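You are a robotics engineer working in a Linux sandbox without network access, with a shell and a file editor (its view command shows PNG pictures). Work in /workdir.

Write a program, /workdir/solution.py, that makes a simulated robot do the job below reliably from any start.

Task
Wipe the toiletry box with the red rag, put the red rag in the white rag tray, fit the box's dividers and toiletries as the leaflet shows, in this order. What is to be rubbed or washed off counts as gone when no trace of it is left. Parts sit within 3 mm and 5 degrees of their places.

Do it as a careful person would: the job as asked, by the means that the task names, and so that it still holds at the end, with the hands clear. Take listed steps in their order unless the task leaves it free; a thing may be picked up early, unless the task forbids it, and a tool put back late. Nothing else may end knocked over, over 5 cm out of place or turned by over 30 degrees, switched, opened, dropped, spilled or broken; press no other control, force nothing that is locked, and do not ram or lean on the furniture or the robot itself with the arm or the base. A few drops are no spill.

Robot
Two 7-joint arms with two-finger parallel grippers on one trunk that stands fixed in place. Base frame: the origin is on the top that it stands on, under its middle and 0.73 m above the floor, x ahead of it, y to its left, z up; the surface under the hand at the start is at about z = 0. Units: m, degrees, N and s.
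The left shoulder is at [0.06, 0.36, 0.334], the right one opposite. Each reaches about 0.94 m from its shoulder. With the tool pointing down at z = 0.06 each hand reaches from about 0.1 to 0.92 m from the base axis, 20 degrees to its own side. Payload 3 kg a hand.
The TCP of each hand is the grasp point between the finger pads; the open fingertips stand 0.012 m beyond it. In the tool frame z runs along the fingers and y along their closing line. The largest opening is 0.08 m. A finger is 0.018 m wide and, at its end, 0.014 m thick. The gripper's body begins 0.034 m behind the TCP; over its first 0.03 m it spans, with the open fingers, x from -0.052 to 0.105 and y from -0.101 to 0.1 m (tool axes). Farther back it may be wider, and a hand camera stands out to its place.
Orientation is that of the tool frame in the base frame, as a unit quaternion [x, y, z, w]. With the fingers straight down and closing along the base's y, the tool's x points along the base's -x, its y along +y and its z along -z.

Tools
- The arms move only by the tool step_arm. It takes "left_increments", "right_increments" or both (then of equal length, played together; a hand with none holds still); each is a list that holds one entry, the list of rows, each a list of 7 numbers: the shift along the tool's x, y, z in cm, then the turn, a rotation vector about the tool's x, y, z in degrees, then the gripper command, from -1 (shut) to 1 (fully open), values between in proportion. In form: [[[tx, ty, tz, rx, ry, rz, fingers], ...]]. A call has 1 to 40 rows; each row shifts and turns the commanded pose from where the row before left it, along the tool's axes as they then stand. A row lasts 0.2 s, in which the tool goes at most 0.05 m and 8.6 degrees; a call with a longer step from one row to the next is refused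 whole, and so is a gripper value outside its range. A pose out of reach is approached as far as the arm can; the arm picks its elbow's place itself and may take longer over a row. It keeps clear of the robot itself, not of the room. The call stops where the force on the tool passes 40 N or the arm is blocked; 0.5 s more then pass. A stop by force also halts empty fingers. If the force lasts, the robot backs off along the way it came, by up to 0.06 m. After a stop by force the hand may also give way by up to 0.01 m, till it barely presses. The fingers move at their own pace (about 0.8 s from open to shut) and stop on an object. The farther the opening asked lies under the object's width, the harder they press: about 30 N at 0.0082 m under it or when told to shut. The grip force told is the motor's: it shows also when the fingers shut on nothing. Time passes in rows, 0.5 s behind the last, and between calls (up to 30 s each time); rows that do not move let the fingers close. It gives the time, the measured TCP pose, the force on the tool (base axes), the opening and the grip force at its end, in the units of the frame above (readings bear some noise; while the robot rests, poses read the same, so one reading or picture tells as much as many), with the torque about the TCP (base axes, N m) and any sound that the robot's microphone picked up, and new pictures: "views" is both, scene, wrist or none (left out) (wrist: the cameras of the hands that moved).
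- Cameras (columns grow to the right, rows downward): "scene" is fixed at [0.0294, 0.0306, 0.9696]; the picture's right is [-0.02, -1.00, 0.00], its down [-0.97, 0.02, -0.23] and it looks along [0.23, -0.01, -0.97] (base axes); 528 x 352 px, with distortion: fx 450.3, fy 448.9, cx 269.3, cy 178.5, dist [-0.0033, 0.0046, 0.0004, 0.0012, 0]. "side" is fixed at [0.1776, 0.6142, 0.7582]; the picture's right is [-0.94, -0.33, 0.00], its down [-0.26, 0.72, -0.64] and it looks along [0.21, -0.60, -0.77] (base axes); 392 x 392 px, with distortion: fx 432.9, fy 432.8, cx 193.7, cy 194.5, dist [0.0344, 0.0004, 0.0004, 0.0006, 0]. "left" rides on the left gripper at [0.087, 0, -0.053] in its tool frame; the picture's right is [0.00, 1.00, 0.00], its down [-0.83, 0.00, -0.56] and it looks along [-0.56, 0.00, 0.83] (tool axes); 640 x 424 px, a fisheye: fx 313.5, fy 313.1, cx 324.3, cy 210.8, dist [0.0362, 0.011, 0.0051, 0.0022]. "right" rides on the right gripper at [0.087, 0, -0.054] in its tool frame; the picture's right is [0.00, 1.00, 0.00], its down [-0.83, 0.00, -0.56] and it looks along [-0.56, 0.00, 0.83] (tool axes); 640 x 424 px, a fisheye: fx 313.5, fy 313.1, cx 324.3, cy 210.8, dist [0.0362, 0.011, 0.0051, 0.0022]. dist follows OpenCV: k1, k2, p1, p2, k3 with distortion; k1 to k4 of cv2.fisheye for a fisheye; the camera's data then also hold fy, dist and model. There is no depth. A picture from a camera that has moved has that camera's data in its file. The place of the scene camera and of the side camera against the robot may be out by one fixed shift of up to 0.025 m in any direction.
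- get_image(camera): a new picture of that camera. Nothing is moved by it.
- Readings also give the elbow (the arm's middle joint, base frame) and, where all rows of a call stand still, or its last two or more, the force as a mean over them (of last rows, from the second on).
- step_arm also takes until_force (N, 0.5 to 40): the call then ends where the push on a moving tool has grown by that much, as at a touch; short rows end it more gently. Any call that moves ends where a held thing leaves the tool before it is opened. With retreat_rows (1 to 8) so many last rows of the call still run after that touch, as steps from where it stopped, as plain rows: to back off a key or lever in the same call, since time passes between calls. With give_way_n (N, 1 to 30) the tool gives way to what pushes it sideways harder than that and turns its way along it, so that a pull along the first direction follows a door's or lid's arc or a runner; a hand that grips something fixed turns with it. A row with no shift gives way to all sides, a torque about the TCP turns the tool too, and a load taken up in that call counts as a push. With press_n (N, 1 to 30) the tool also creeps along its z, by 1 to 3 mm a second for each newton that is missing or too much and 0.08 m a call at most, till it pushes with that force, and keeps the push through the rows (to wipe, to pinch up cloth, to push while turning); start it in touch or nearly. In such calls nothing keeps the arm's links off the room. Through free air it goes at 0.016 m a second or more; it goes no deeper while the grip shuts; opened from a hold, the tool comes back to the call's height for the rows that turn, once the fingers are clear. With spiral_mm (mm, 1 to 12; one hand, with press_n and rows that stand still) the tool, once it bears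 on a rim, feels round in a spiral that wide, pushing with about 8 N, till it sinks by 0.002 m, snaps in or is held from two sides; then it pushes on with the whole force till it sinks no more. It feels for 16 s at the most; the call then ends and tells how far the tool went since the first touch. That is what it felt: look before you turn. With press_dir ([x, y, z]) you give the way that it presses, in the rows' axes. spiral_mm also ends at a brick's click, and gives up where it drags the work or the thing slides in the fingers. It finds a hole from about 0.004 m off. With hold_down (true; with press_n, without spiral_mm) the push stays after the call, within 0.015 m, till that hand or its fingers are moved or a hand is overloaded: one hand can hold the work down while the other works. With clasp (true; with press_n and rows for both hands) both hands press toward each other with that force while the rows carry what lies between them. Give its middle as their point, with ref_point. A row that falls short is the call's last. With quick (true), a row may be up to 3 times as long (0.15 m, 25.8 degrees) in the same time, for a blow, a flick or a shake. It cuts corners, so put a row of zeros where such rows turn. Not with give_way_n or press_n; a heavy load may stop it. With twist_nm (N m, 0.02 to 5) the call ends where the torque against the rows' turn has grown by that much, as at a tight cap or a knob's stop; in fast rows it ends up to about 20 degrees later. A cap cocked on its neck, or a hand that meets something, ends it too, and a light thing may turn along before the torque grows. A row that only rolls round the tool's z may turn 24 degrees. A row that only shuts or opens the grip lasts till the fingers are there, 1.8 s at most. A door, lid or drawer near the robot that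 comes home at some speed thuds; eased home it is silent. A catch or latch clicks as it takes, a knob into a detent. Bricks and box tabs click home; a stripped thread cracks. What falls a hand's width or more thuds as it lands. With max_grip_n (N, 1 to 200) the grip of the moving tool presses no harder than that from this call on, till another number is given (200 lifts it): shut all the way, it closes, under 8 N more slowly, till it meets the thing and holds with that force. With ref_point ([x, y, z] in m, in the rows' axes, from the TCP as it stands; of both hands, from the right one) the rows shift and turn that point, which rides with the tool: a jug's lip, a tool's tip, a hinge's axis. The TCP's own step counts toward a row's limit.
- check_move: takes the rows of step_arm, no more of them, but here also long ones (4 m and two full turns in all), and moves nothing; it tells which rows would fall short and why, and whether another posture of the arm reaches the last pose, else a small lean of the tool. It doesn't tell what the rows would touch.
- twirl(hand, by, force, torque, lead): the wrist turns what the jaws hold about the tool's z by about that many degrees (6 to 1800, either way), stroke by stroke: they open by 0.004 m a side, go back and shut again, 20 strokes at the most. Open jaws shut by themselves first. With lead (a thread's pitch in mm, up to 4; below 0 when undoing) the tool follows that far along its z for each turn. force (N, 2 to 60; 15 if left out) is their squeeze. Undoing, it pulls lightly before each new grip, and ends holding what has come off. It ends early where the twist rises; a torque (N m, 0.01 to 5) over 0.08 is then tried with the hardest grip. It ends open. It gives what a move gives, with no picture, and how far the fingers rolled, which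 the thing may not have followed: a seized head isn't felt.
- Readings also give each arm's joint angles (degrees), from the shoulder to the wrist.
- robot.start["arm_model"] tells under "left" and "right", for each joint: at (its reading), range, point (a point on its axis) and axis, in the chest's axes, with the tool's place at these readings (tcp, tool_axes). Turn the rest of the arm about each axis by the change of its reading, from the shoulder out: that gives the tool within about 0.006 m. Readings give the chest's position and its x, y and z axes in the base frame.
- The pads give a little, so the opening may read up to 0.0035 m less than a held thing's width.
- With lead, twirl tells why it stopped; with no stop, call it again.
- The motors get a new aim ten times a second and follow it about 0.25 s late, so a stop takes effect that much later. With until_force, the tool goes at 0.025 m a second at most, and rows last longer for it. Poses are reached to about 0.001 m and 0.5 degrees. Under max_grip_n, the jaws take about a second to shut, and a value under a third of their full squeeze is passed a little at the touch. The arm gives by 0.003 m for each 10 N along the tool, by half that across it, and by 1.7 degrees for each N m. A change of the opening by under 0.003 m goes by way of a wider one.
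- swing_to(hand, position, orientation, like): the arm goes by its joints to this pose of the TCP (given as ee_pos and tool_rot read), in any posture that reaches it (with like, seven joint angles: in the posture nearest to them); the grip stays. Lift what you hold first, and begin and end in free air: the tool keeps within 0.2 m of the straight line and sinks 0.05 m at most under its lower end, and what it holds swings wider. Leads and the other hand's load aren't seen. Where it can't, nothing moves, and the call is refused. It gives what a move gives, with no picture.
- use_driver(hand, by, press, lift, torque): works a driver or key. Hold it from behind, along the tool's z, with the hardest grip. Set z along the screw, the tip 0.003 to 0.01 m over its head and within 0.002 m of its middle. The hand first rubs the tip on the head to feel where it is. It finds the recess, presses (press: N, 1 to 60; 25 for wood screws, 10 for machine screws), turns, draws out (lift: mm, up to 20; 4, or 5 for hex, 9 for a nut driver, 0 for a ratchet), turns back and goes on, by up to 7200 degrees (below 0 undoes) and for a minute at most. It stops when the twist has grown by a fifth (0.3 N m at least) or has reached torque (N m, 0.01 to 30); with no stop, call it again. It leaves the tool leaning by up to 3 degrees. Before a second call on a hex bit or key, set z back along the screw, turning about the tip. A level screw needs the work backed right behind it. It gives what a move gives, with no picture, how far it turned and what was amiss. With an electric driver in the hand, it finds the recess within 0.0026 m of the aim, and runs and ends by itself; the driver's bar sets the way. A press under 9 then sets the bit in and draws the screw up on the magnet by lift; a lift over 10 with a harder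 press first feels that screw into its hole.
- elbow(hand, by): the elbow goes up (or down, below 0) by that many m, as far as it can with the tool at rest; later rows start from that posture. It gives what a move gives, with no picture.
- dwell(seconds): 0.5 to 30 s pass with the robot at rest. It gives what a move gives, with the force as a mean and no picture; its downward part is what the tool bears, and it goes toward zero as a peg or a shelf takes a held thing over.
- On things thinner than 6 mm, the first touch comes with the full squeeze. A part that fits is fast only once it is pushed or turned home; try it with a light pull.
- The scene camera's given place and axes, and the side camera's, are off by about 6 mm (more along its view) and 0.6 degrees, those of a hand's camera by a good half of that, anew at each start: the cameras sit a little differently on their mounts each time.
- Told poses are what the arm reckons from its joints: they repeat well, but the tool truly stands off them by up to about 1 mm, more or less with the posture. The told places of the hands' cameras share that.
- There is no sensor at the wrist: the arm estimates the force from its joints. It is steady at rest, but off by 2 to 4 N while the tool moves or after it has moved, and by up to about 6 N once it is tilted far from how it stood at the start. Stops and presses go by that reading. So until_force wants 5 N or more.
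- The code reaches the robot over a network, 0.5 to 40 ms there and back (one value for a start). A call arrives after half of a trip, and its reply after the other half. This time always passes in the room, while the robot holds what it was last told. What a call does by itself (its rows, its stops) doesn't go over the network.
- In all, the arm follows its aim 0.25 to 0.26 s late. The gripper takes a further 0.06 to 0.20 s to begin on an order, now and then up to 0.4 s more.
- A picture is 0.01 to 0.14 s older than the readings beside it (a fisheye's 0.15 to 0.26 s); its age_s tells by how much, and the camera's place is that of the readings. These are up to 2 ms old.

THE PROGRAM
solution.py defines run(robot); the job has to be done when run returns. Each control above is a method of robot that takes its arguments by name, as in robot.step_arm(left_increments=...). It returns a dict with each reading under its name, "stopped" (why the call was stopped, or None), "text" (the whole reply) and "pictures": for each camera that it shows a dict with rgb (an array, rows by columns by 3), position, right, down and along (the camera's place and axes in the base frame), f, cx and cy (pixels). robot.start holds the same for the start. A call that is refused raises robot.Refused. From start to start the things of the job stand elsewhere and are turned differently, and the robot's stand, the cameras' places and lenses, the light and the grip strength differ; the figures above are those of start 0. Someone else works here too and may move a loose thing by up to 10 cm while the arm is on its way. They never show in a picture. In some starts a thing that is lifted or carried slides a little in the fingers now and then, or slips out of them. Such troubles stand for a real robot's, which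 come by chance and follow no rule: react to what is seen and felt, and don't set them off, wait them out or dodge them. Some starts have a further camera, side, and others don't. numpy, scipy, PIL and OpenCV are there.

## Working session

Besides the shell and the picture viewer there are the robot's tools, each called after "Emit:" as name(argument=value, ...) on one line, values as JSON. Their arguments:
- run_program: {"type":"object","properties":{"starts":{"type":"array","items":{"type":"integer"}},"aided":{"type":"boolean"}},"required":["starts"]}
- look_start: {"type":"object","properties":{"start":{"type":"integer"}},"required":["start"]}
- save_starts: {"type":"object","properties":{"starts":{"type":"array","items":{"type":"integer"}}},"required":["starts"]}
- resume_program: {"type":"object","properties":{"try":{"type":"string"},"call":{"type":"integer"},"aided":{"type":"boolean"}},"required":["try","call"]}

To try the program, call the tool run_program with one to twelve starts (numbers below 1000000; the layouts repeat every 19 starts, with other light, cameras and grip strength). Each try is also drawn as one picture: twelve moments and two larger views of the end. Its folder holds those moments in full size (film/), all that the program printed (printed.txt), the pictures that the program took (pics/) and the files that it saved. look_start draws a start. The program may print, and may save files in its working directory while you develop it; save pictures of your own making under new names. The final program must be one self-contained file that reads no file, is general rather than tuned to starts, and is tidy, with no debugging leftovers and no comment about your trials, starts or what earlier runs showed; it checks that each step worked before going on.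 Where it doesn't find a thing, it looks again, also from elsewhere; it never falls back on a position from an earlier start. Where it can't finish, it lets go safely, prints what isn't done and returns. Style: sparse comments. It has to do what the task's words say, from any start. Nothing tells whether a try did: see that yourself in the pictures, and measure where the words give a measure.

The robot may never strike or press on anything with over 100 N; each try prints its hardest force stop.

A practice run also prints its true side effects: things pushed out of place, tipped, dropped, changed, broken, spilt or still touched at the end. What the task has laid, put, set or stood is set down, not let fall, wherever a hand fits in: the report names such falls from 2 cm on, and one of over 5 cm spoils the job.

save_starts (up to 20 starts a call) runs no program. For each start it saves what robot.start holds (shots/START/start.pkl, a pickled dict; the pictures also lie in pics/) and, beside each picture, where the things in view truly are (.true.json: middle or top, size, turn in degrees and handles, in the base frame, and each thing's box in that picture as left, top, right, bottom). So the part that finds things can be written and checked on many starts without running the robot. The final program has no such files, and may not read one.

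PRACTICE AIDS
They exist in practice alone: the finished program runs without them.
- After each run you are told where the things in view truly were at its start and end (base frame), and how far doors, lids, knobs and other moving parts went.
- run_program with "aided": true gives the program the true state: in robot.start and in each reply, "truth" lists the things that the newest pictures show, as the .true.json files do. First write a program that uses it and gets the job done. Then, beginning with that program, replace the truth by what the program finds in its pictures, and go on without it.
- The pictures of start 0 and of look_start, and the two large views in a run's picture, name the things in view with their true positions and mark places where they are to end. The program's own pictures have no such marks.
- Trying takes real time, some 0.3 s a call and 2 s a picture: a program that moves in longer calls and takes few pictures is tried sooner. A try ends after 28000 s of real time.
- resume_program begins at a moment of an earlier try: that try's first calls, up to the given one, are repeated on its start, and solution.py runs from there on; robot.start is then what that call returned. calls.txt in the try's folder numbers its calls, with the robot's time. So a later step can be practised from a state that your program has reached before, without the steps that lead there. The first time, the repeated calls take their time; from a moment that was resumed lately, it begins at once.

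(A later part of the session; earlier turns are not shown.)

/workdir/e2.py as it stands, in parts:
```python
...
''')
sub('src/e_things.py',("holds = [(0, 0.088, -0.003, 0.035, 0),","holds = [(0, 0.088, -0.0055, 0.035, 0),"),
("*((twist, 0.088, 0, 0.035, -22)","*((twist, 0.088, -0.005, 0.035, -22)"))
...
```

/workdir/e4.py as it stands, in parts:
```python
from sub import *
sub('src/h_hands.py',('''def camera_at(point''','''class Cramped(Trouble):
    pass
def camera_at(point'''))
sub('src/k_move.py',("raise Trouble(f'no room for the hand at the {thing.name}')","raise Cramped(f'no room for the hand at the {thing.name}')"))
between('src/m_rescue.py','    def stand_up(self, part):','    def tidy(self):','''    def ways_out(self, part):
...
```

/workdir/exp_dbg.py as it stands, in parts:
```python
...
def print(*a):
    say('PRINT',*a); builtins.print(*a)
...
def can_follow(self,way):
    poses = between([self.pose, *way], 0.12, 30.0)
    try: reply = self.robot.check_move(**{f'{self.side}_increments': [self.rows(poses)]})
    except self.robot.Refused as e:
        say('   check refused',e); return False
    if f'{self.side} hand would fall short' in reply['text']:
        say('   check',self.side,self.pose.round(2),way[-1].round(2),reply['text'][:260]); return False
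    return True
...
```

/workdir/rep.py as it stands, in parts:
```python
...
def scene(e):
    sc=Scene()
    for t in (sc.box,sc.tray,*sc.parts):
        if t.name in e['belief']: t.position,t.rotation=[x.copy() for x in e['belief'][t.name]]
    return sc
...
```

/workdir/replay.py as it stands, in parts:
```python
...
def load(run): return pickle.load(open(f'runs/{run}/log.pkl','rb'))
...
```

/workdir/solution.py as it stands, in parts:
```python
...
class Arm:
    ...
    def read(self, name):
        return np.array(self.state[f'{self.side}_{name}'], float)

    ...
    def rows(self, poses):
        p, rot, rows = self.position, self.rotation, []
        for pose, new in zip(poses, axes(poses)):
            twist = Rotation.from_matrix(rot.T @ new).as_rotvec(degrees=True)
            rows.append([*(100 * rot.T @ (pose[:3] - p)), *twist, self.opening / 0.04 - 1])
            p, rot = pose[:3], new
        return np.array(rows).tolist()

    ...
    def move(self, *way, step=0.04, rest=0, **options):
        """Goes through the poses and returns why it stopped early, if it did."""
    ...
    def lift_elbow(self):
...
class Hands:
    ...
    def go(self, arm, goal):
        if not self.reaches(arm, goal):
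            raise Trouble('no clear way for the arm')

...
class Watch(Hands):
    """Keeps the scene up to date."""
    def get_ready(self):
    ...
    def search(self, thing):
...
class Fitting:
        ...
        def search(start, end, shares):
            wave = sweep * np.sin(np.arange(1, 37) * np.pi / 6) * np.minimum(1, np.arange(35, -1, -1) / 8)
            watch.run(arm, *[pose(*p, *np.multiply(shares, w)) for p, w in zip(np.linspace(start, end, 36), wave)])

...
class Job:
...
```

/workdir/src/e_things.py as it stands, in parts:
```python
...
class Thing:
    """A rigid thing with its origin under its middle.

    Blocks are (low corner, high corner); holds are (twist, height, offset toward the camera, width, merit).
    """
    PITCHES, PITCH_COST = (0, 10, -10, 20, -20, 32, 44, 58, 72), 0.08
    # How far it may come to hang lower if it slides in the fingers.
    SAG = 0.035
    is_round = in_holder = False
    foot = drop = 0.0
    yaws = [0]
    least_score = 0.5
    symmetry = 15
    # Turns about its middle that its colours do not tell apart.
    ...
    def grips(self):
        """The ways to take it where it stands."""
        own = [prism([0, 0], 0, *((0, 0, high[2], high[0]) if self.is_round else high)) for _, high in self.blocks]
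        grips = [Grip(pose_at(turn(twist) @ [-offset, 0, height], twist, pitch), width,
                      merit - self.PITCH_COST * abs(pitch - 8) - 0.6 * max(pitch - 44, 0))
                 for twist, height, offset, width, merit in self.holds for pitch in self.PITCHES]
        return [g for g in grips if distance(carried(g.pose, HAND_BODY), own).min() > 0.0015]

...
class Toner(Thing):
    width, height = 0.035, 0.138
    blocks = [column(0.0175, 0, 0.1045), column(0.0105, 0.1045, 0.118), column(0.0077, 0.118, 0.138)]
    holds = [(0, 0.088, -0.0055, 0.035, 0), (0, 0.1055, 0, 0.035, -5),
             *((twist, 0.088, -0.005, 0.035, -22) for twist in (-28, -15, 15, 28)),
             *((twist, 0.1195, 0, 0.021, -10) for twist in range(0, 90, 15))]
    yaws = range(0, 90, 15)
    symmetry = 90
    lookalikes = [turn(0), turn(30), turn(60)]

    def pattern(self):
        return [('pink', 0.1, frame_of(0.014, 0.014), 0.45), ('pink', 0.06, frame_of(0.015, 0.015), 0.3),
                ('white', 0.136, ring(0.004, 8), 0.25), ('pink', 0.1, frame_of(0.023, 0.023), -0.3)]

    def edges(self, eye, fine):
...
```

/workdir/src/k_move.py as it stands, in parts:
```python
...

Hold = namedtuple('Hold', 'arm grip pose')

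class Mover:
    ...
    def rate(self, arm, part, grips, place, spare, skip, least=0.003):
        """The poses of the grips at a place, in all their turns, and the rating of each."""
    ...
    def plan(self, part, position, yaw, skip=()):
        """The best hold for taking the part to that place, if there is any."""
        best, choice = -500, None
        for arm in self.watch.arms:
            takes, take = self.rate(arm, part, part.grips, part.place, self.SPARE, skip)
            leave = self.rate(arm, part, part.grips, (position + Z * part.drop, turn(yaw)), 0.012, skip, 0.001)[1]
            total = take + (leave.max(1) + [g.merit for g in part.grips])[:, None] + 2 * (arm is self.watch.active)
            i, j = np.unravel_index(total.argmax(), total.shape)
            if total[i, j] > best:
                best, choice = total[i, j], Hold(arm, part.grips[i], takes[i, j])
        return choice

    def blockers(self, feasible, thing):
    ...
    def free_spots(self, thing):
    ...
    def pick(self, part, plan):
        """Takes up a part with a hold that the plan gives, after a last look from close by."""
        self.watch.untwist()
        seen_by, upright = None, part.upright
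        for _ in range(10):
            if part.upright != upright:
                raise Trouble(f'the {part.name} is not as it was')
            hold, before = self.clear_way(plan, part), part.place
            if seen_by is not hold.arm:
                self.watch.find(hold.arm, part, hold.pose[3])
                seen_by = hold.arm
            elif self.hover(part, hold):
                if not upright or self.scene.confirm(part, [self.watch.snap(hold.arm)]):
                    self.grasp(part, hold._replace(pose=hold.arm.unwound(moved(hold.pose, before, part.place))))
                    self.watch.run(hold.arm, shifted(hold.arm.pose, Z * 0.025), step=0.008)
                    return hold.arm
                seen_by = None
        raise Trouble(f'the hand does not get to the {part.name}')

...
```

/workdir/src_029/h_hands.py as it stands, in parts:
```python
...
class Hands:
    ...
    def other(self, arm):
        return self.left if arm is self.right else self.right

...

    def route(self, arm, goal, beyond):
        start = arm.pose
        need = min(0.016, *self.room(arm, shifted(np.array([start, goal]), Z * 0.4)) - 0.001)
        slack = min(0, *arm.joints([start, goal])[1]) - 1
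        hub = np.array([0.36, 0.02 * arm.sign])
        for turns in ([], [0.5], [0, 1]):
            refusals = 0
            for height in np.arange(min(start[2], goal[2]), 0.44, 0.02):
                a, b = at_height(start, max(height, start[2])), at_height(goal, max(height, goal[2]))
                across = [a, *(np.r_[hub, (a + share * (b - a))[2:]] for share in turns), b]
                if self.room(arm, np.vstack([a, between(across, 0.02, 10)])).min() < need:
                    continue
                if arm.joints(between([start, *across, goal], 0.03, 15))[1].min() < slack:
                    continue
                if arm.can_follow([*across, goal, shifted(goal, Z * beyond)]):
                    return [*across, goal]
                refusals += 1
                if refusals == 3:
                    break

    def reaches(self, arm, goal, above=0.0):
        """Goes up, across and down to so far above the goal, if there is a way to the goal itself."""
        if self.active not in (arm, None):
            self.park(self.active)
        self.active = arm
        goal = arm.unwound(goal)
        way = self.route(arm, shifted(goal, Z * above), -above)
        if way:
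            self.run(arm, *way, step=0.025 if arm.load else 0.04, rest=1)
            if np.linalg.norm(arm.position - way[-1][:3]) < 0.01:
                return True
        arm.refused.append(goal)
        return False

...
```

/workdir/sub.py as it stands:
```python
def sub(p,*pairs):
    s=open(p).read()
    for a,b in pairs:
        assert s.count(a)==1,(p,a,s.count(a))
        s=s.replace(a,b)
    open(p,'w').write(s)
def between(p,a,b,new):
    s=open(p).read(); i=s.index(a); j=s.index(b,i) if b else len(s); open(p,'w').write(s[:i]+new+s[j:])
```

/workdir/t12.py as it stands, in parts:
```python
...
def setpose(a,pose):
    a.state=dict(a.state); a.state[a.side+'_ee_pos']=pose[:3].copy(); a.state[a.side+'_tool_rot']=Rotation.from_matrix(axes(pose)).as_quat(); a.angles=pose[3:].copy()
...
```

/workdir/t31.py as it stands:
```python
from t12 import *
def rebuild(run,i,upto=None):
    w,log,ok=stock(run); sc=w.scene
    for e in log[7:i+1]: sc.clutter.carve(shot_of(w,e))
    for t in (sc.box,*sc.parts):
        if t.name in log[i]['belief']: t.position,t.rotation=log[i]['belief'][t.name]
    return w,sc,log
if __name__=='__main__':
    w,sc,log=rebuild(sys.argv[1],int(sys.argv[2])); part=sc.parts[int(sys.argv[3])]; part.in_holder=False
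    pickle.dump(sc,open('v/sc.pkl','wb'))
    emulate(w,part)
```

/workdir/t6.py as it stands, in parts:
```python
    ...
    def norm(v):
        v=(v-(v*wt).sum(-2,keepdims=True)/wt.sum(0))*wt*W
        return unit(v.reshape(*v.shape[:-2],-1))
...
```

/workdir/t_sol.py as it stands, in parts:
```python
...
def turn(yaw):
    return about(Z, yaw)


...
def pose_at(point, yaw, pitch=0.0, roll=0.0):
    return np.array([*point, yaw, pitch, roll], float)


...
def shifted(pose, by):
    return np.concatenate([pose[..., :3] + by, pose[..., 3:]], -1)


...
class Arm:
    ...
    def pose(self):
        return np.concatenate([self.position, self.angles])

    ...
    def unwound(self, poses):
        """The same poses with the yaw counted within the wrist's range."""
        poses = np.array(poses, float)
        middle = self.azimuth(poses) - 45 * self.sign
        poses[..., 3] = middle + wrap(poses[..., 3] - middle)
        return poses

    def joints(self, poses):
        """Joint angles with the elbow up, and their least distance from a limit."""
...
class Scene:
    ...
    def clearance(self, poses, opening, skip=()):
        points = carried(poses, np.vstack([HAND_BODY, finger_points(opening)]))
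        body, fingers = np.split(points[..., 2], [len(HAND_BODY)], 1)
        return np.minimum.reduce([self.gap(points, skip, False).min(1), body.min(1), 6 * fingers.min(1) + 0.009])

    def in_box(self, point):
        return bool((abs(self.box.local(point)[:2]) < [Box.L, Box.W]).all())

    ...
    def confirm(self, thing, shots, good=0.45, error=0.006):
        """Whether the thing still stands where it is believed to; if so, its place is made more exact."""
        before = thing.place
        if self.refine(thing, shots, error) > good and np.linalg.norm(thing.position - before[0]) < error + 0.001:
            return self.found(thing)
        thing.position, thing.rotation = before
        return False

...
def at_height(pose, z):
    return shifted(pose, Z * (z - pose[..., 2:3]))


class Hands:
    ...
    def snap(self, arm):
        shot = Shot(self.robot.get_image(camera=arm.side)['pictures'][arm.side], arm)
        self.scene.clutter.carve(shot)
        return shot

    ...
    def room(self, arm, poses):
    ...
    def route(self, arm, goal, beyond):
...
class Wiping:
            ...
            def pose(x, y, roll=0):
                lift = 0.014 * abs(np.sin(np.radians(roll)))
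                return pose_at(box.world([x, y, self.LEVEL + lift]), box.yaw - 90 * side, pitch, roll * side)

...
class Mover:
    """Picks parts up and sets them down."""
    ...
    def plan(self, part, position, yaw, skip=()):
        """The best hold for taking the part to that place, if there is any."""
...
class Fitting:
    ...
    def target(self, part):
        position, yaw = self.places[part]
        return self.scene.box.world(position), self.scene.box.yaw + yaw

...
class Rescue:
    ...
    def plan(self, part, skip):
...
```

View /workdir/v/m.png

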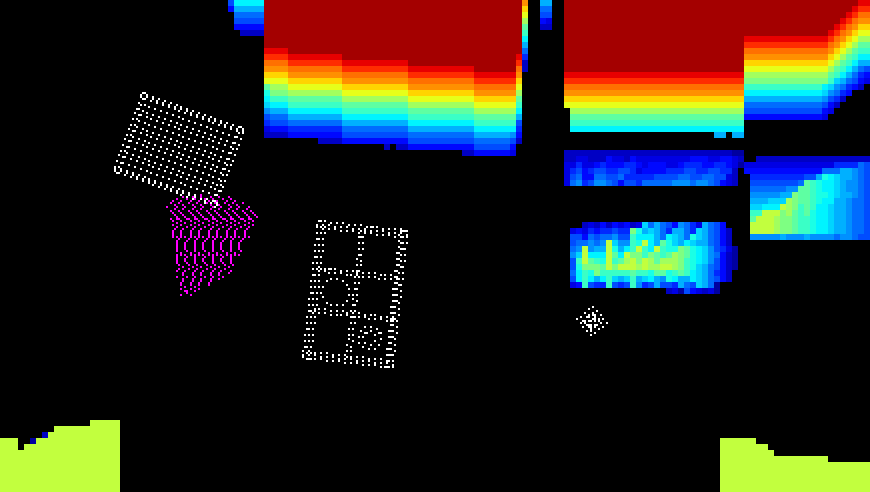

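```bash
cd /workdir && cat > t49.py <<'E'
from t31 import *
w,sc,log=rebuild('029_start6',78)
for p in sc.parts[:5]: p.in_holder=False; sc.fitted[p]=(0,0)
m=Mover(w); F=Fitting(w,m); part=sc.parts[5]
Arm.can_follow=lambda s,way: True
arm=w.left; setpose(arm,log[78]['pose']); w.active=arm
for k in range(8):
    h=m.plan(part,*F.target(part))
    if not h: break
    h.arm.opening=h.grip.width+m.SPARE
    ab=max(part.top-h.pose[2],0)+.03
    r=w.route(h.arm,shifted(h.pose,Z*ab),-ab) if h.arm is arm else None
    print(h.arm.side,h.pose.round(3),r and [x.round(2).tolist() for x in r])
    h.arm.refused.append(h.pose)
E
time python3 t49.py; grep -n "toner" runs/028_start6/trace.txt | tail -22 | cut -c1-200; grep -n "check" runs/028_start6/trace.txt | tail -22 | cut -c1-260
```

```text
left [  0.181  -0.292   0.117 -17.363  10.      0.   ] None
left [  0.181  -0.292   0.117 -17.363  20.      0.   ] [[0.22, -0.3, 0.21, -17.36, 34.0, 0.0], [0.18, -0.29, 0.17, -17.36, 20.0, 0.0], [0.18, -0.29, 0.17, -17.36, 20.0, 0.0]]
left [   0.181   -0.292    0.117 -152.363  -10.       0.   ] [[0.22, -0.3, 0.21, -17.36, 34.0, 0.0], [0.36, 0.02, 0.21, -84.86, 12.0, 0.0], [0.18, -0.29, 0.21, -152.36, -10.0, 0.0], [0.18, -0.29, 0.17, -152.36, -10.0, 0.0]]
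left [   0.181   -0.292    0.117 -152.363    0.       0.   ] [[0.22, -0.3, 0.25, -17.36, 34.0, 0.0], [0.36, 0.02, 0.25, -84.86, 17.0, 0.0], [0.18, -0.29, 0.25, -152.36, 0.0, 0.0], [0.18, -0.29, 0.17, -152.36, 0.0, 0.0]]
right [  0.181  -0.292   0.117 102.637  72.      0.   ] None
20:     locate toner bottle  -> True err [ 0.1  0.9 -1.7] yaw 0.9 tilt 0/0
397:     confirm toner bottle   -> True err [ 0.3 -0.6 -2. ] yaw 0.6 tilt 0/0
398:     locate toner bottle   -> True err [ 0.3 -0.6 -2. ] yaw 0.6 tilt 0/0
424:     confirm toner bottle   -> True err [ 0.2 -0.6 -2.3] yaw 0.3 tilt 0/0
425:     locate toner bottle   -> True err [ 0.2 -0.6 -2.3] yaw 0.3 tilt 0/0
435:     confirm toner bottle   -> True err [ 0.2 -0.8 -2.6] yaw 0.4 tilt 0/0
436:     locate toner bottle   -> True err [ 0.2 -0.8 -2.6] yaw 0.4 tilt 0/0
441:     confirm toner bottle   -> True err [-1.1 -0.3 -2.2] yaw 1.5 tilt 0/0
442:     locate toner bottle   -> True err [-1.1 -0.3 -2.2] yaw 1.5 tilt 0/0
487:===== toner bottle
490:     confirm toner bottle   -> True err [ 0.5 -0.3 -0.8] yaw -0.3 tilt 0/0
491:     locate toner bottle   -> True err [ 0.5 -0.3 -0.8] yaw -0.3 tilt 0/0
504:     confirm toner bottle  -> True err [0.5 0.9 0.3] yaw 0.8 tilt 0/0
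505:     grasp toner bottle left [ 182. -289.  120.] [-155.  -20.    0.] grip [  0.   0. 120.] [ 75. -20.   0.] w 0.021
508:t1196 snap 111 sight<bring left [289.1  67.4 276.7] [-201.3  -19.2   -0.2] w21.1 HELD toner bottle err [ 0.6  0.2 -0.1] yaw 0.3 tilt 1/1
511:t1199 snap 112 sight<bring left [289.1  68.4 211.4] [-201.2  -19.9    0.2] w21.1 HELD toner bottle err [ 0.6 -0.1  0.6] yaw 0.8 tilt 0/1
518:     confirm toner bottle   -> True err [-0.9  0.3 -0.7] yaw 0.1 tilt 0/0
519:     locate toner bottle   -> True err [-0.9  0.3 -0.7] yaw 0.1 tilt 0/0
520:     inspect  toner bottle ->  seen off [-0.3  0.2  0. ] e0.13 true off [-0.61 -0.22] yaw -1.0
494:   check left [  0.22  -0.3    0.21 -19.54  34.     0.  ] [   0.18   -0.29    0.12 -141.27    0.      0.  ] left hand would fall short: row 1, 12, 13, 14 (row 1: the arm would meet the other arm; short by 0.037 m and 0.0 degrees; no clear posture reaches t
495:   check left [  0.22  -0.3    0.21 -19.54  34.     0.  ] [   0.18   -0.29    0.12 -141.27    0.      0.  ] left hand would fall short: row 1, 2, 12, 13, 14 (row 1: the arm would meet the other arm; short by 0.057 m and 0.0 degrees; no clear posture reache
496:   check left [  0.22  -0.3    0.21 -19.54  34.     0.  ] [   0.18   -0.29    0.12 -141.27    0.      0.  ] left hand would fall short: row 1, 2, 12, 13, 14 (row 1: the arm would meet the other arm; short by 0.077 m and 0.0 degrees; no clear posture reache
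497:   check left [  0.22  -0.3    0.21 -19.54  34.     0.  ] [   0.18   -0.29    0.12 -156.27  -10.      0.  ] left hand would fall short: row 12, 13 (row 12: the arm would meet the other arm; short by 0.005 m and 0.0 degrees; another posture of the arm reach
498:   check left [  0.22  -0.3    0.21 -19.54  34.     0.  ] [   0.18   -0.29    0.12 -156.27  -10.      0.  ] left hand would fall short: row 12, 13 (row 12: the arm would meet the other arm; short by 0.019 m and 0.0 degrees; another posture of the arm reach
499:   check left [  0.22  -0.3    0.21 -19.54  34.     0.  ] [   0.18   -0.29    0.12 -156.27  -10.      0.  ] left hand would fall short: row 12, 13, 14 (row 12: the arm would meet the other arm; short by 0.016 m and 0.0 degrees; another posture of the arm r
500:   check left [  0.22  -0.3    0.21 -19.54  34.     0.  ] [   0.18   -0.29    0.12 -186.27    0.      0.  ] left hand would fall short: row 1, 13, 14, 15 (row 1: the arm would meet the other arm; short by 0.037 m and 0.0 degrees; no clear posture reaches t
501:   check left [  0.22  -0.3    0.21 -19.54  34.     0.  ] [   0.18   -0.29    0.12 -186.27    0.      0.  ] left hand would fall short: row 1, 2, 13, 14, 15 (row 1: the arm would meet the other arm; short by 0.057 m and 0.0 degrees; no clear posture reache
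502:   check left [  0.22  -0.3    0.21 -19.54  34.     0.  ] [   0.18   -0.29    0.12 -186.27    0.      0.  ] left hand would fall short: row 1, 2, 13, 14, 15 (row 1: the arm would meet the other arm; short by 0.077 m and 0.0 degrees; no clear posture reache
real	0m13.566s
user	0m15.606s
sys	0m0.137s
```

```bash
cd /workdir && cat > /tmp/ed.py <<'E'
from sub import *
sub('src/e_things.py',
("PITCHES, PITCH_COST = (0, 10, -10, 20, -20, 32, 44, 58, 72), 0.08","PITCHES, PITCH_COST = (0, 10, -10, 20, -20, 32, 44, 58, 72, -46, -58, -70), 0.08"),
("merit - self.PITCH_COST * abs(pitch - 8) - 0.6 * max(pitch - 44, 0))","merit - self.PITCH_COST * abs(pitch - 8) - 0.6 * max(pitch - 44, -pitch - 20, 0))"))
sub('src/k_move.py',
("""Hold = namedtuple""",'''def looks_down(pose):
    return pose[4] > -25


Hold = namedtuple'''),
("""        best, choice = -500, None
        for arm in self.watch.arms:
            takes, take = self.rate(arm, part, part.grips, part.place, self.SPARE, skip)
            leave = self.rate(arm, part, part.grips, (position + Z * part.drop, turn(yaw)), 0.012, skip, 0.001)[1]
            total = take + (leave.max(1) + [g.merit for g in part.grips])[:, None] + 2 * (arm is self.watch.active)
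            i, j = np.unravel_index(total.argmax(), total.shape)
            if total[i, j] > best:
                best, choice = total[i, j], Hold(arm, part.grips[i], takes[i, j])
""","""        best, choice = -500, None
        grips = [g for g in part.grips if looks_down(g.pose) or not self.scene.in_box(position)]
        for arm in self.watch.arms:
            takes, take = self.rate(arm, part, grips, part.place, self.SPARE, skip)
            leave = self.rate(arm, part, grips, (position + Z * part.drop, turn(yaw)), 0.012, skip, 0.001)[1]
            total = take + (leave.max(1) + [g.merit for g in grips])[:, None] + 2 * (arm is self.watch.active)
            i, j = np.unravel_index(total.argmax(), total.shape)
            if total[i, j] > best:
                best, choice = total[i, j], Hold(arm, grips[i], takes[i, j])
"""),
("if not upright or self.scene.confirm(part, [self.watch.snap(hold.arm)]):","if not (upright and looks_down(hold.pose)) or self.scene.confirm(part, [self.watch.snap(hold.arm)]):"))
E
PYTHONPATH=. python3 /tmp/ed.py
cat > t49.py <<'E'
from t31 import *
w,sc,log=rebuild('029_start6',78)
for p in sc.parts[:5]: p.in_holder=False; sc.fitted[p]=(0,0)
m=Mover(w); F=Fitting(w,m); part=sc.parts[5]
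Arm.can_follow=lambda s,way: True
arm=w.left; setpose(arm,log[78]['pose']); w.active=arm
h=m.plan(part,*F.target(part)); arm.opening=h.grip.width+m.SPARE
g=shifted(h.pose,Z*.05)
for z in (.21,.23,.25,.3):
    p=between([at_height(arm.pose,z),at_height(g,z),g],.02,10); print(z,w.room(arm,p).round(3),arm.joints(p)[1].round(1))
spot=m.free_spots(part)[0]
for k in range(14):
    h=m.plan(part,spot,part.yaw)
    if not h: break
    h.arm.opening=h.grip.width+m.SPARE
    ab=max(part.top-h.pose[2],0)+.03
    r=w.route(h.arm,shifted(h.pose,Z*ab),-ab) if h.arm is arm else None
    print(h.arm.side,h.pose.round(3),h.grip.width,h.arm.joints(h.pose),sc.clearance(h.pose[None],h.arm.opening,[part]),r and [x.round(2).tolist() for x in r])
    h.arm.refused.append(h.pose)
E
time python3 t49.py
```

```text
0.21 [0.027 0.018 0.009 0.009 0.009 0.009] [2.5 0.7 0.3 0.3 0.3 0.3]
0.23 [0.027 0.018 0.009 0.009 0.009 0.009 0.009] [2.5 0.7 0.3 0.3 0.3 0.3 0.3]
0.25 [0.027 0.018 0.009 0.009 0.009 0.009 0.009 0.009] [2.5 0.7 0.3 0.3 0.3 0.3 0.3 0.3]
0.3 [0.027 0.018 0.009 0.009 0.009 0.009 0.009 0.009 0.009 0.009] [2.5 0.7 0.3 0.3 0.3 0.3 0.3 0.3 0.3 0.3]
left [   0.181   -0.292    0.117 -152.363  -10.       0.   ] 0.021 (array([[ 77.996,  34.528,   0.   , 102.97 ,  14.848,  40.74 , -85.496]]), array([0.352])) [0.005] [[0.22, -0.3, 0.21, -17.36, 34.0, 0.0], [0.36, 0.02, 0.21, -84.86, 12.0, 0.0], [0.18, -0.29, 0.21, -152.36, -10.0, 0.0], [0.18, -0.29, 0.17, -152.36, -10.0, 0.0]]
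left [   0.181   -0.292    0.117 -152.363    0.       0.   ] 0.021 (array([[ 79.509,  35.308,   0.   , 100.819,  -0.001,  43.873, -72.851]]), array([0.104])) [0.004] [[0.22, -0.3, 0.25, -17.36, 34.0, 0.0], [0.36, 0.02, 0.25, -84.86, 17.0, 0.0], [0.18, -0.29, 0.25, -152.36, 0.0, 0.0], [0.18, -0.29, 0.17, -152.36, 0.0, 0.0]]
left [  0.181  -0.292   0.117 -17.363  10.      0.   ] 0.021 (array([[77.703, 37.576,  0.   , 95.766, 11.015, 52.162, 53.153]]), array([0.279])) [0.009] None
right [  0.181  -0.292   0.117 102.637  72.      0.   ] 0.021 (array([[ 71.292,   7.041,   0.   , 166.62 , -30.449,  77.438,  -3.369]]), array([7.38])) [0.006] None
real	0m14.265s
user	0m16.262s
sys	0m0.182s
```

```bash
cd /workdir && cat > t49.py <<'E'
from t31 import *
w,sc,log=rebuild('029_start6',81)
for p in sc.parts[:5]: p.in_holder=False; sc.fitted[p]=(0,0)
m=Mover(w); F=Fitting(w,m); part=sc.parts[5]
arm=w.left
print(sorted({(g.pose[4],g.pose[2]) for g in part.grips if g.pose[4]<-20}))
for h in (.1195,.088):
  for pitch in (-44,-58,-70,-80):
    poses=arm.unwound([pose_at(part.position+Z*h,yaw,pitch) for yaw in range(-150,-20,10)])
    print('%4d'%pitch,' '.join('%3d/%3d/%-3d'%(a,c,b*1000) for a,c,b in zip(arm.joints(poses)[1],arm.joints(shifted(poses,Z*.09))[1],sc.clearance(poses,.039,[part]))))
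print('    ',' '.join('%11d'%y for y in range(-150,-20,10)))
print(arm.joints(pose_at(part.position+Z*.12,-80,-70)))
E
time python3 t49.py
```

```text
[(np.float64(-70.0), np.float64(0.088)), (np.float64(-70.0), np.float64(0.1055)), (np.float64(-70.0), np.float64(0.1195)), (np.float64(-58.0), np.float64(0.088)), (np.float64(-58.0), np.float64(0.1055)), (np.float64(-58.0), np.float64(0.1195)), (np.float64(-46.0), np.float64(0.1055)), (np.float64(-46.0), np.float64(0.1195))]
 -44   2/  2/-9    2/  2/-6    1/  1/-4    1/  1/-4    0/  0/-6    0/  0/-4  -16/  0/-3  -27/-18/-3  -28/ -1/-18 -17/  0/-28 -13/  0/-31 -12/  0/-38 -12/ -2/-48
 -58   4/  4/-13   3/  3/-11   3/  3/-6    3/  3/-5   -7/  2/-8  -23/-13/-4  -42/-34/3   -48/-39/5   -48/-46/-11 -44/-32/-25 -37/-24/-31 -32/-20/-38 -29/-18/-48
 -70   5/  5/-15   5/  5/-14   4/  4/-10  -2/  2/-9  -16/-10/-8  -31/-26/-2  -47/-44/10  -64/-56/12  -63/-58/-5  -54/-47/-21 -47/-39/-31 -42/-33/-38 -38/-29/-48
 -80   5/  5/-15   5/  5/-14   5/  5/-14  -6/ -4/-12 -20/-17/-9  -34/-32/-2  -49/-48/12  -75/-69/15  -74/-62/-1  -58/-53/-18 -53/-46/-31 -48/-40/-38 -43/-36/-47
 -44   2/  2/-15   2/  2/-15   1/  1/-15   1/  1/-13   0/  0/-11  -4/  0/-8  -23/  0/-5  -30/-21/-3  -30/ -7/-18 -24/ -3/-28 -19/ -2/-31 -17/ -3/-38 -16/ -5/-48
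 -58   4/  4/-18   3/  3/-18   3/  3/-18   3/  3/-16 -10/ -1/-14 -25/-17/-9  -44/-37/0   -50/-43/5   -50/-51/-11 -48/-37/-25 -40/-29/-31 -35/-25/-38 -32/-22/-48
 -70   5/  5/-21   5/  5/-21   4/  4/-22  -3/  0/-18 -17/-13/-15 -32/-28/-7  -48/-46/-1  -65/-59/-1  -65/-59/-7  -56/-50/-21 -50/-42/-31 -45/-36/-38 -40/-32/-48
 -80   5/  5/-28   5/  5/-24   5/  5/-25  -7/ -5/-21 -21/-18/-16 -35/-33/-15 -50/-48/-15 -76/-71/-15 -76/-63/-15 -60/-55/-23 -55/-48/-31 -50/-43/-38 -45/-38/-47
            -150        -140        -130        -120        -110        -100         -90         -80         -70         -60         -50         -40         -30
(array([[ 79.063,  49.929,   0.   , 121.042,  -1.012, -60.973,   0.177]]), array([-63.973]))
real	0m10.926s
user	0m13.092s
sys	0m0.168s
```

```bash
cd /workdir && cp src_029/e_things.py src_029/k_move.py src/ && cat > exp_g.py <<'E'
def run(robot):
    import re
    w=Watch(robot); w.get_ready(); sc=w.scene; t=sc.toiletries[2]; L,R=w.arms
    w.park(L); w.park(R)
    goals=[(-15,0),(-15,10),(-15,20),(-15,32),(-25,20),(-5,20),(-150,0),(-150,-10),(-150,-20)]
    for park in (w.PARK['right'],pose_at([0.42,-0.45,0.42],-10,10),pose_at([0.3,-0.8,0.38],-60,0),pose_at([0.05,-0.85,0.38],-90,0),pose_at([-0.12,-0.8,0.38],-110,0),pose_at([0.42,-0.75,0.38],-45,0)):
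        R.move(at_height(R.pose,0.42),at_height(park,0.42),park,rest=1); R.lift_elbow()
        print('park',park,R.read('joint angles'))
        w.active=None
        for yaw0 in (-15,-150):
            w.go(L,pose_at([0.33,-0.05,0.25],yaw0,0))
            for yaw,pitch in goals:
                if abs(yaw-yaw0)>40: continue
                g=pose_at(t.position+Z*.1195,yaw,pitch); out=[]
                for up in (0.07,0.13):
                    poses=between([L.pose,shifted(g,Z*up),g],0.04,30)
                    r=robot.check_move(left_increments=[L.rows(poses)])['text']
                    m=re.search(r'short: (row [^(]*)\(row \d+: ([^;]*); short by ([\d.]+)',r)
                    out.append('ok' if not m else '%s/%d %s %s'%(m[1],len(poses),m[2][-9:],m[3]))
                print('   ',yaw,pitch,out)
        w.park(L)
E
cat src/*.py exp_g.py > solution.py
```

```text
(no output)
```

Emit:
run_program(starts=[6], aided=true)

```text
start 6: the program ran to its end; ended at 177 s after 195 calls; force stops 0; side effects: none; picture: runs/030_start6/film.png
truly, at the start (base frame, m): red rag middle [0.306, 0.364, 0.014], its own corners [[0.223, 0.403, 0.001], [0.245, 0.369, 0.001], [0.368, 0.279, 0.001], [0.385, 0.438, 0.001]], 47% lying open; toiletry box middle [0.224, 0.108, 0.04], turned 174.0 degrees; white rag tray top [0.468, 0.399, 0.004], turned -109.0 degrees; short divider middle [0.288, -0.021, 0.03], turned -4.0 degrees; short divider middle [0.285, -0.061, 0.03], turned -4.0 degrees; long divider middle [0.282, -0.101, 0.03], turned -4.0 degrees; toner bottle middle [0.181, -0.29, 0.069], turned 129.0 degrees; lotion bottle middle [0.41, 0.125, 0.055], turned 65.0 degrees; balm pot middle [0.233, -0.183, 0.034], turned 54.0 degrees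; toiletry leaflet middle [0.57, 0.036, 0.133], turned -95.0 degrees; white rag tray middle [0.468, 0.399, 0.013], turned -109.0 degrees; ring peg middle [0.435, -0.27, 0.028], turned -90.0 degrees; ring peg middle [0.435, -0.31, 0.028], turned -90.0 degrees; divider holder middle [0.285, -0.061, 0.01], turned -4.0 degrees; ring peg middle [0.435, -0.35, 0.028], turned -90.0 degrees; tall side middle [0.29, -0.28, 0.081], turned 0.0 degrees
truly, at the end (base frame, m): red rag middle [0.306, 0.364, 0.014], its own corners [[0.223, 0.403, 0.001], [0.245, 0.369, 0.001], [0.368, 0.279, 0.001], [0.385, 0.438, 0.001]], 47% lying open; toiletry box middle [0.224, 0.108, 0.04], turned 174.0 degrees; white rag tray top [0.468, 0.399, 0.004], turned -109.0 degrees; short divider middle [0.288, -0.021, 0.03], turned -4.0 degrees; short divider middle [0.285, -0.061, 0.03], turned -4.0 degrees; long divider middle [0.282, -0.101, 0.03], turned -4.0 degrees; toner bottle middle [0.181, -0.29, 0.069], turned 129.0 degrees; lotion bottle middle [0.41, 0.125, 0.055], turned 65.0 degrees; balm pot middle [0.233, -0.183, 0.034], turned 54.0 degrees; white rag tray middle [0.468, 0.399, 0.013], turned -109.0 degrees; cubby base middle [0.382, -0.68, 0.009], turned -90.0 degrees; drawer knob middle [0.435, -0.51, 0.028], turned 90.0 degrees; cubby leaflet middle [0.619, -0.48, 0.133], turned -90.0 degrees; label feeder middle [0.306, 0.8, 0.038], turned -90.0 degrees; low wall middle [0.29, -0.48, 0.049], turned 0.0 degrees
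0 other arm 0.027', 'row 7, 8 /12 other arm 0.032']
    -150 -10 ['row 7, 8 /10 other arm 0.003', 'row 7, 8 /12 other arm 0.022']
    -150 -20 ['row 8 /10 other arm 0.008', 'row 7, 8 /12 other arm 0.009']
park [ 5.0e-02 -8.5e-01  3.8e-01 -9.0e+01  0.0e+00  0.0e+00] [-88.2 -11.9  -2.9 124.8  -0.5  67.1  -0.8]
    -15 0 ['row 6, 7, 8 /10 other arm 0.011', 'row 6, 7, 8 /12 other arm 0.021']
    -15 10 ['row 6, 7, 8 /10 other arm 0.003', 'row 6, 7, 8 /12 other arm 0.013']
    -15 20 ['row 8 /10 other arm 0.024', 'row 6, 7, 8 /12 other arm 0.006']
    -15 32 ["row 9, 10 /10 ot's body 0.009", 'row 7, 8, 12 /12 other arm 0.027']
    -25 20 ['row 7, 8 /10 other arm 0.036', 'row 6, 7, 8 /12 other arm 0.015']
    -5 20 ['row 8 /10 other arm 0.008', 'row 7, 8 /12 other arm 0.025']
    -150 0 ['row 7, 8 /10 other arm 0.011', 'row 7, 8 /12 other arm 0.012']
    -150 -10 ['row 8 /10 other arm 0.021', 'row 8 /12 other arm 0.035']
    -150 -20 ['ok', 'row 8 /12 other arm 0.027']
park [  -0.12   -0.8     0.38 -110.      0.      0.  ] [-109.2  -14.4   -3.   127.3   -0.7   67.    -1.6]
    -15 0 ['row 7, 8 /10 other arm 0.024', 'row 7, 8 /12 other arm 0.035']
    -15 10 ['row 7, 8 /10 other arm 0.011', 'row 7, 8 /12 other arm 0.029']
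    -15 20 ["row 9, 10 /10 ot's body 0.01", 'row 7, 8 /12 other arm 0.021']
    -15 32 ["row 9, 10 /10 ot's body 0.009", 'row 7, 8 /12 other arm 0.009']
    -25 20 ['row 7, 8 /10 other arm 0.009', 'row 7, 8 /12 other arm 0.031']
    -5 20 ['ok', 'row 7, 8 /12 other arm 0.007']
    -150 0 ['row 8 /10 other arm 0.022', 'row 8 /12 other arm 0.026']
    -150 -10 ['ok', 'row 8 /12 other arm 0.01']
    -150 -20 ['ok', 'ok']
park [  0.42  -0.75   0.38 -45.     0.     0.  ] [-4.660e+01 -4.700e+00 -6.000e-01  1.169e+02 -1.000e-01  6.780e+01
 -2.200e+00]
    -15 0 ['row 7, 8 /10 other arm 0.028', 'row 6, 7, 8 /12 other arm 0.023']
    -15 10 ['row 7, 8 /10 other arm 0.009', 'row 7, 8, 10, 11, 12 /12 other arm 0.035']
    -15 20 ['row 8 /10 other arm 0.034', 'row 7, 8, 10, 11, 12 /12 other arm 0.022']
    -15 32 ['row 7, 8 /10 other arm 0.006', 'row 7, 8, 10, 11, 12 /12 other arm 0.022']
    -25 20 ['row 8 /10 other arm 0.022', 'row 7, 8, 10, 11, 12 /12 other arm 0.035']
    -5 20 ['row 7, 8 /10 other arm 0.009', 'row 7, 8, 10, 11, 12 /12 other arm 0.034']
    -150 0 ['row 7, 8 /10 other arm 0.027', 'row 7, 8 /12 other arm 0.031']
    -150 -10 ['row 8 /10 other arm 0.036', 'row 7, 8 /12 other arm 0.019']
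    -150 -20 ['ok', 'row 7, 8 /12 other arm 0.006']
```

```bash
cd /workdir && head -32 runs/030_start6/printed.txt; python3 -c "
import pickle,numpy as np
np.set_printoptions(suppress=True,precision=3)
s=pickle.load(open('shots/0/start.pkl','rb'))
for k,v in s['arm_model']['left'].items(): print(k,np.array(v))"
```

```text
park [  0.34  -0.58   0.36 -25.    15.     0.  ] [-34.6 -25.9  -1.8 138.6  -3.5  82.   -9.9]
    -15 0 ['row 7, 8 /10 other arm 0.017', 'row 7, 8 /12 other arm 0.028']
    -15 10 ['row 8 /10 other arm 0.033', 'row 7, 8 /12 other arm 0.029']
    -15 20 ['row 7, 8 /10 other arm 0.006', 'row 7, 8 /12 other arm 0.029']
    -15 32 ['row 7, 8 /10 other arm 0.012', 'row 7, 8 /12 other arm 0.025']
    -25 20 ['row 8 /10 other arm 0.03', 'row 7, 8 /12 other arm 0.018']
    -5 20 ['row 7, 8 /10 other arm 0.018', 'row 6, 7, 8 /12 other arm 0.004']
    -150 0 ['row 7, 8 /10 other arm 0.018', 'row 7, 8 /12 other arm 0.024']
    -150 -10 ['row 8 /10 other arm 0.023', 'row 7, 8 /12 other arm 0.012']
    -150 -20 ['ok', 'row 8 /12 other arm 0.032']
park [  0.42  -0.45   0.42 -10.    10.     0.  ] [-1.350e+01 -2.740e+01 -1.000e-01  1.314e+02 -7.000e-01  8.590e+01
 -3.200e+00]
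    -15 0 ['row 8 /10 other arm 0.018', 'row 7, 8, 10, 11, 12 /12 other arm 0.023']
    -15 10 ['row 8 /10 other arm 0.009', 'row 7, 8, 10, 11, 12 /12 other arm 0.025']
    -15 20 ['row 8 /10 other arm 0.022', 'row 7, 8, 10, 11, 12 /12 other arm 0.021']
    -15 32 ['row 8, 9, 10 /10 other arm 0.014', 'row 7, 8 /12 other arm 0.006']
    -25 20 ['row 8, 9, 10 /10 other arm 0.008', 'row 7, 8, 10, 11, 12 /12 other arm 0.01']
    -5 20 ['row 8 /10 other arm 0.033', 'row 7, 8, 11, 12 /12 other arm 0.029']
    -150 0 ['row 8 /10 other arm 0.021', 'row 8 /12 other arm 0.026']
    -150 -10 ['ok', 'row 8 /12 other arm 0.004']
    -150 -20 ['ok', 'ok']
park [  0.3   -0.8    0.38 -60.     0.     0.  ] [-59.7  -9.7  -1.6 122.6  -0.4  67.1  -1. ]
    -15 0 ['row 6, 7, 8 /10 other arm 0.012', 'row 6, 7, 8 /12 other arm 0.032']
    -15 10 ['row 7, 8 /10 other arm 0.015', 'row 6, 7, 8 /12 other arm 0.02']
    -15 20 ['row 8 /10 other arm 0.026', 'row 7, 8 /12 other arm 0.035']
    -15 32 ['row 8 /10 other arm 0.031', 'row 7, 8 /12 other arm 0.013']
    -25 20 ['row 8 /10 other arm 0.033', 'row 6, 7, 8 /12 other arm 0.02']
    -5 20 ['row 8 /10 other arm 0.033', 'row 7, 8 /12 other arm 0.022']
    -150 0 ['row 7, 8 /10 other arm 0.027', 'row 7, 8 /12 other arm 0.032']
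    -150 -10 ['row 7, 8 /10 other arm 0.003', 'row 7, 8 /12 other arm 0.022']
    -150 -20 ['row 8 /10 other arm 0.008', 'row 7, 8 /12 other arm 0.009']
park [ 5.0e-02 -8.5e-01  3.8e-01 -9.0e+01  0.0e+00  0.0e+00] [-88.2 -11.9  -2.9 124.8  -0.5  67.1  -0.8]
at [ 12.7   -6.76   6.08 126.69   0.82  59.98  18.3 ]
range [[-164.  164.]
 [ -99.   99.]
 [-164.  164.]
 [   6.  174.]
 [-164.  164.]
 [ -33.  179.]
 [-209.  119.]]
point [[0.06  0.36  0.   ]
 [0.06  0.36  0.   ]
 [0.024 0.368 0.314]
 [0.101 0.342 0.324]
 [0.456 0.223 0.203]
 [0.456 0.223 0.203]
 [0.539 0.195 0.096]]
axis [[ 0.     0.    -1.   ]
 [ 0.22   0.976  0.   ]
 [ 0.115 -0.026 -0.993]
 [ 0.321  0.947  0.013]
 [-0.822  0.272  0.5  ]
 [ 0.314  0.949  0.   ]
 [-0.001  0.     1.   ]]
slides [False False False False False False False]
tcp [ 0.539  0.195 -0.004]
tool_axes [[-1.     0.001 -0.001]
 [ 0.001  1.    -0.   ]
 [ 0.001 -0.    -1.   ]]
```

```bash
cd /workdir && cat > /tmp/ed.py <<'E'
from sub import *
between('src/h_hands.py',"    def route(self, arm, goal, beyond):","    def reaches(",'''    def porch(self, arm, pose):
        """Beside the other arm's shoulder there is no way up, so there the hand comes and goes sideways."""
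        if pose[2] < 0.3 and np.linalg.norm((pose[:3] - self.other(arm).shoulder)[:2]) < 0.2:
            way = np.linspace(pose, shifted(pose, [0, 0.13 * arm.sign, 0.025]), 8)
            room = self.room(arm, way)
            if room.min() > min(room[0], 0.008) - 0.003:
                return [way[-1]]
        return []

    def route(self, arm, goal, beyond):
        lead, tail = self.porch(arm, arm.pose), [*self.porch(arm, goal), goal]
        start, end = [arm.pose, *lead][-1], tail[0]
        need = min(0.016, *self.room(arm, shifted(np.array([start, end]), Z * 0.4)) - 0.001)
        slack = min(0, *arm.joints([start, end])[1]) - 1
        hub = np.array([0.36, 0.02 * arm.sign])
        for turns in ([], [0.5], [0, 1]):
            refusals = 0
            for height in np.arange(min(start[2], end[2]), 0.44, 0.02):
                a, b = at_height(start, max(height, start[2])), at_height(end, max(height, end[2]))
                across = [a, *(np.r_[hub, (a + share * (b - a))[2:]] for share in turns), b]
                if self.room(arm, np.vstack([a, between(across, 0.02, 10)])).min() < need:
                    continue
                if arm.joints(between([start, *across, end], 0.03, 15))[1].min() < slack:
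                    continue
                if arm.can_follow([*lead, *across, *tail, shifted(goal, Z * beyond)]):
                    return [*lead, *across, *tail]
                refusals += 1
                if refusals == 3:
                    break

''')
sub('src/e_things.py',
("""             *((twist, 0.1195, 0, 0.021, -10) for twist in range(0, 90, 15))]
""","""             *((twist, 0.1195, 0, 0.021, -10) for twist in range(0, 90, 9))]
    PITCHES = (*Thing.PITCHES, -15)
"""))
E
PYTHONPATH=. python3 /tmp/ed.py; grep -n "def route" -B12 -A24 src/h_hands.py | tail -8
cat > exp_g.py <<'E'
_init=Job.__init__
def init(self,robot):
    _init(self,robot); self.steps=[self.steps[0],self.steps[6],self.steps[8]]
Job.__init__=init
E
cat src/*.py exp_dbg.py exp_g.py > solution.py; python3 -c "import solution"
```

```text
83-                refusals += 1
84-                if refusals == 3:
85-                    break
86-
87-    def reaches(self, arm, goal, above=0.0):
88-        """Goes up, across and down to so far above the goal, if there is a way to the goal itself."""
89-        if self.active not in (arm, None):
90-            self.park(self.active)
```

Emit:
run_program(starts=[6,25,44], aided=true)

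```text
start 6: the program ran to its end; ended at 172 s after 155 calls; force stops 0; side effects: none; picture: runs/031_start6/film.png
truly, at the start (base frame, m): red rag middle [0.306, 0.364, 0.014], its own corners [[0.223, 0.403, 0.001], [0.245, 0.369, 0.001], [0.368, 0.279, 0.001], [0.385, 0.438, 0.001]], 47% lying open; toiletry box middle [0.224, 0.108, 0.04], turned 174.0 degrees; white rag tray top [0.468, 0.399, 0.004], turned -109.0 degrees; short divider middle [0.288, -0.021, 0.03], turned -4.0 degrees; short divider middle [0.285, -0.061, 0.03], turned -4.0 degrees; long divider middle [0.282, -0.101, 0.03], turned -4.0 degrees; toner bottle middle [0.181, -0.29, 0.069], turned 129.0 degrees; lotion bottle middle [0.41, 0.125, 0.055], turned 65.0 degrees; balm pot middle [0.233, -0.183, 0.034], turned 54.0 degrees; toiletry leaflet middle [0.57, 0.036, 0.133], turned -95.0 degrees; white rag tray middle [0.468, 0.399, 0.013], turned -109.0 degrees; ring peg middle [0.435, -0.27, 0.028], turned -90.0 degrees; ring peg middle [0.435, -0.31, 0.028], turned -90.0 degrees; divider holder middle [0.285, -0.061, 0.01], turned -4.0 degrees; ring peg middle [0.435, -0.35, 0.028], turned -90.0 degrees; tall side middle [0.29, -0.28, 0.081], turned 0.0 degrees
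truly, at the end (base frame, m): red rag middle [0.306, 0.364, 0.014], its own corners [[0.223, 0.403, 0.001], [0.245, 0.369, 0.001], [0.368, 0.279, 0.001], [0.385, 0.438, 0.001]], 47% lying open; toiletry box middle [0.224, 0.108, 0.04], turned 174.0 degrees; white rag tray top [0.468, 0.399, 0.004], turned -109.0 degrees; short divider middle [0.288, -0.021, 0.03], turned -4.0 degrees; short divider middle [0.285, -0.061, 0.03], turned -4.0 degrees; long divider middle [0.282, -0.101, 0.03], turned -4.0 degrees; toner bottle middle [0.291, 0.068, 0.075], turned 82.0 degrees; lotion bottle middle [0.41, 0.125, 0.055], turned 65.0 degrees; balm pot middle [0.227, 0.141, 0.04], turned 62.0 degrees; low wall middle [0.29, -0.48, 0.049], turned 0.0 degrees; low wall middle [0.29, -0.44, 0.049], turned 0.0 degrees; drawer knob middle [0.435, -0.51, 0.028], turned 90.0 degrees; drawer knob middle [0.435, -0.463, 0.028], turned 90.0 degrees; low wall middle [0.29, -0.4, 0.049], turned 0.0 degrees; cubby base middle [0.382, -0.68, 0.009], turned -90.0 degrees; upper divider middle [0.29, -0.36, 0.068], turned 0.0 degrees
clock 162, 21 pictures

start 25: the program ran to its end; ended at 157 s after 131 calls; force stops 0; side effects: none; picture: runs/031_start25/film.png
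truly, at the start (base frame, m): red rag middle [0.306, 0.364, 0.014], its own corners [[0.223, 0.403, 0.001], [0.245, 0.369, 0.001], [0.368, 0.279, 0.001], [0.385, 0.438, 0.001]], 47% lying open; toiletry box middle [0.224, 0.108, 0.04], turned 174.0 degrees; white rag tray top [0.468, 0.399, 0.004], turned -109.0 degrees; short divider middle [0.288, -0.021, 0.03], turned -4.0 degrees; short divider middle [0.285, -0.061, 0.03], turned -4.0 degrees; long divider middle [0.282, -0.101, 0.03], turned -4.0 degrees; toner bottle middle [0.181, -0.29, 0.069], turned 129.0 degrees; lotion bottle middle [0.41, 0.125, 0.055], turned 65.0 degrees; balm pot middle [0.233, -0.183, 0.034], turned 54.0 degrees; toiletry leaflet middle [0.57, 0.036, 0.133], turned -95.0 degrees; white rag tray middle [0.468, 0.399, 0.013], turned -109.0 degrees; ring peg middle [0.435, -0.27, 0.028], turned -90.0 degrees; divider holder middle [0.285, -0.061, 0.01], turned -4.0 degrees; ring peg middle [0.435, -0.31, 0.028], turned -90.0 degrees; tall side middle [0.29, -0.28, 0.081], turned 0.0 degrees
truly, at the end (base frame, m): red rag middle [0.306, 0.364, 0.014], its own corners [[0.223, 0.403, 0.001], [0.245, 0.369, 0.001], [0.368, 0.279, 0.001], [0.385, 0.438, 0.001]], 47% lying open; toiletry box middle [0.224, 0.108, 0.04], turned 174.0 degrees; white rag tray top [0.468, 0.399, 0.004], turned -109.0 degrees; short divider middle [0.288, -0.021, 0.03], turned -4.0 degrees; short divider middle [0.285, -0.061, 0.03], turned -4.0 degrees; long divider middle [0.282, -0.101, 0.03], turned -4.0 degrees; toner bottle middle [0.29, 0.068, 0.075], turned 84.0 degrees; lotion bottle middle [0.41, 0.125, 0.055], turned 65.0 degrees; balm pot middle [0.228, 0.141, 0.04], turned 62.0 degrees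; low wall middle [0.29, -0.48, 0.049], turned 0.0 degrees; low wall middle [0.29, -0.44, 0.049], turned 0.0 degrees; drawer knob middle [0.435, -0.51, 0.028], turned 90.0 degrees; drawer knob middle [0.435, -0.463, 0.028], turned 90.0 degrees; low wall middle [0.29, -0.4, 0.049], turned 0.0 degrees; cubby base middle [0.382, -0.68, 0.009], turned -90.0 degrees; upper divider middle [0.29, -0.36, 0.068], turned 0.0 degrees
clock 146, 19 pictures

start 44: the program ran to its end; ended at 204 s after 150 calls; force stops 0; side effects: none; picture: runs/031_start44/film.png
truly, at the start (base frame, m): red rag middle [0.306, 0.364, 0.014], its own corners [[0.223, 0.403, 0.001], [0.245, 0.369, 0.001], [0.368, 0.279, 0.001], [0.385, 0.438, 0.001]], 47% lying open; toiletry box middle [0.224, 0.108, 0.04], turned 174.0 degrees; white rag tray top [0.468, 0.399, 0.004], turned -109.0 degrees; short divider middle [0.288, -0.021, 0.03], turned -4.0 degrees; short divider middle [0.285, -0.061, 0.03], turned -4.0 degrees; long divider middle [0.282, -0.101, 0.03], turned -4.0 degrees; toner bottle middle [0.181, -0.29, 0.069], turned 129.0 degrees; lotion bottle middle [0.41, 0.125, 0.055], turned 65.0 degrees; balm pot middle [0.233, -0.183, 0.034], turned 54.0 degrees; toiletry leaflet middle [0.57, 0.036, 0.133], turned -95.0 degrees; white rag tray middle [0.468, 0.399, 0.013], turned -109.0 degrees; ring peg middle [0.435, -0.27, 0.028], turned -90.0 degrees; ring peg middle [0.435, -0.31, 0.028], turned -90.0 degrees; ring peg middle [0.435, -0.35, 0.028], turned -90.0 degrees; divider holder middle [0.285, -0.061, 0.01], turned -4.0 degrees; tall side middle [0.29, -0.28, 0.081], turned 0.0 degrees
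truly, at the end (base frame, m): red rag middle [0.306, 0.364, 0.014], its own corners [[0.223, 0.403, 0.001], [0.245, 0.369, 0.001], [0.368, 0.279, 0.001], [0.385, 0.438, 0.001]], 47% lying open; toiletry box middle [0.224, 0.108, 0.04], turned 174.0 degrees; white rag tray top [0.468, 0.399, 0.004], turned -109.0 degrees; short divider middle [0.288, -0.021, 0.03], turned -4.0 degrees; short divider middle [0.285, -0.061, 0.03], turned -4.0 degrees; long divider middle [0.282, -0.101, 0.03], turned -4.0 degrees; toner bottle middle [0.291, 0.067, 0.075], turned 83.0 degrees; lotion bottle middle [0.41, 0.125, 0.055], turned 65.0 degrees; balm pot middle [0.227, 0.141, 0.04], turned 90.0 degrees; low wall middle [0.29, -0.48, 0.049], turned 0.0 degrees; low wall middle [0.29, -0.44, 0.049], turned 0.0 degrees; drawer knob middle [0.435, -0.51, 0.028], turned 90.0 degrees; drawer knob middle [0.435, -0.463, 0.028], turned 90.0 degrees; low wall middle [0.29, -0.4, 0.049], turned 0.0 degrees; cubby base middle [0.382, -0.68, 0.009], turned -90.0 degrees; upper divider middle [0.29, -0.36, 0.068], turned 0.0 degrees
clock 193, 28 pictures
```

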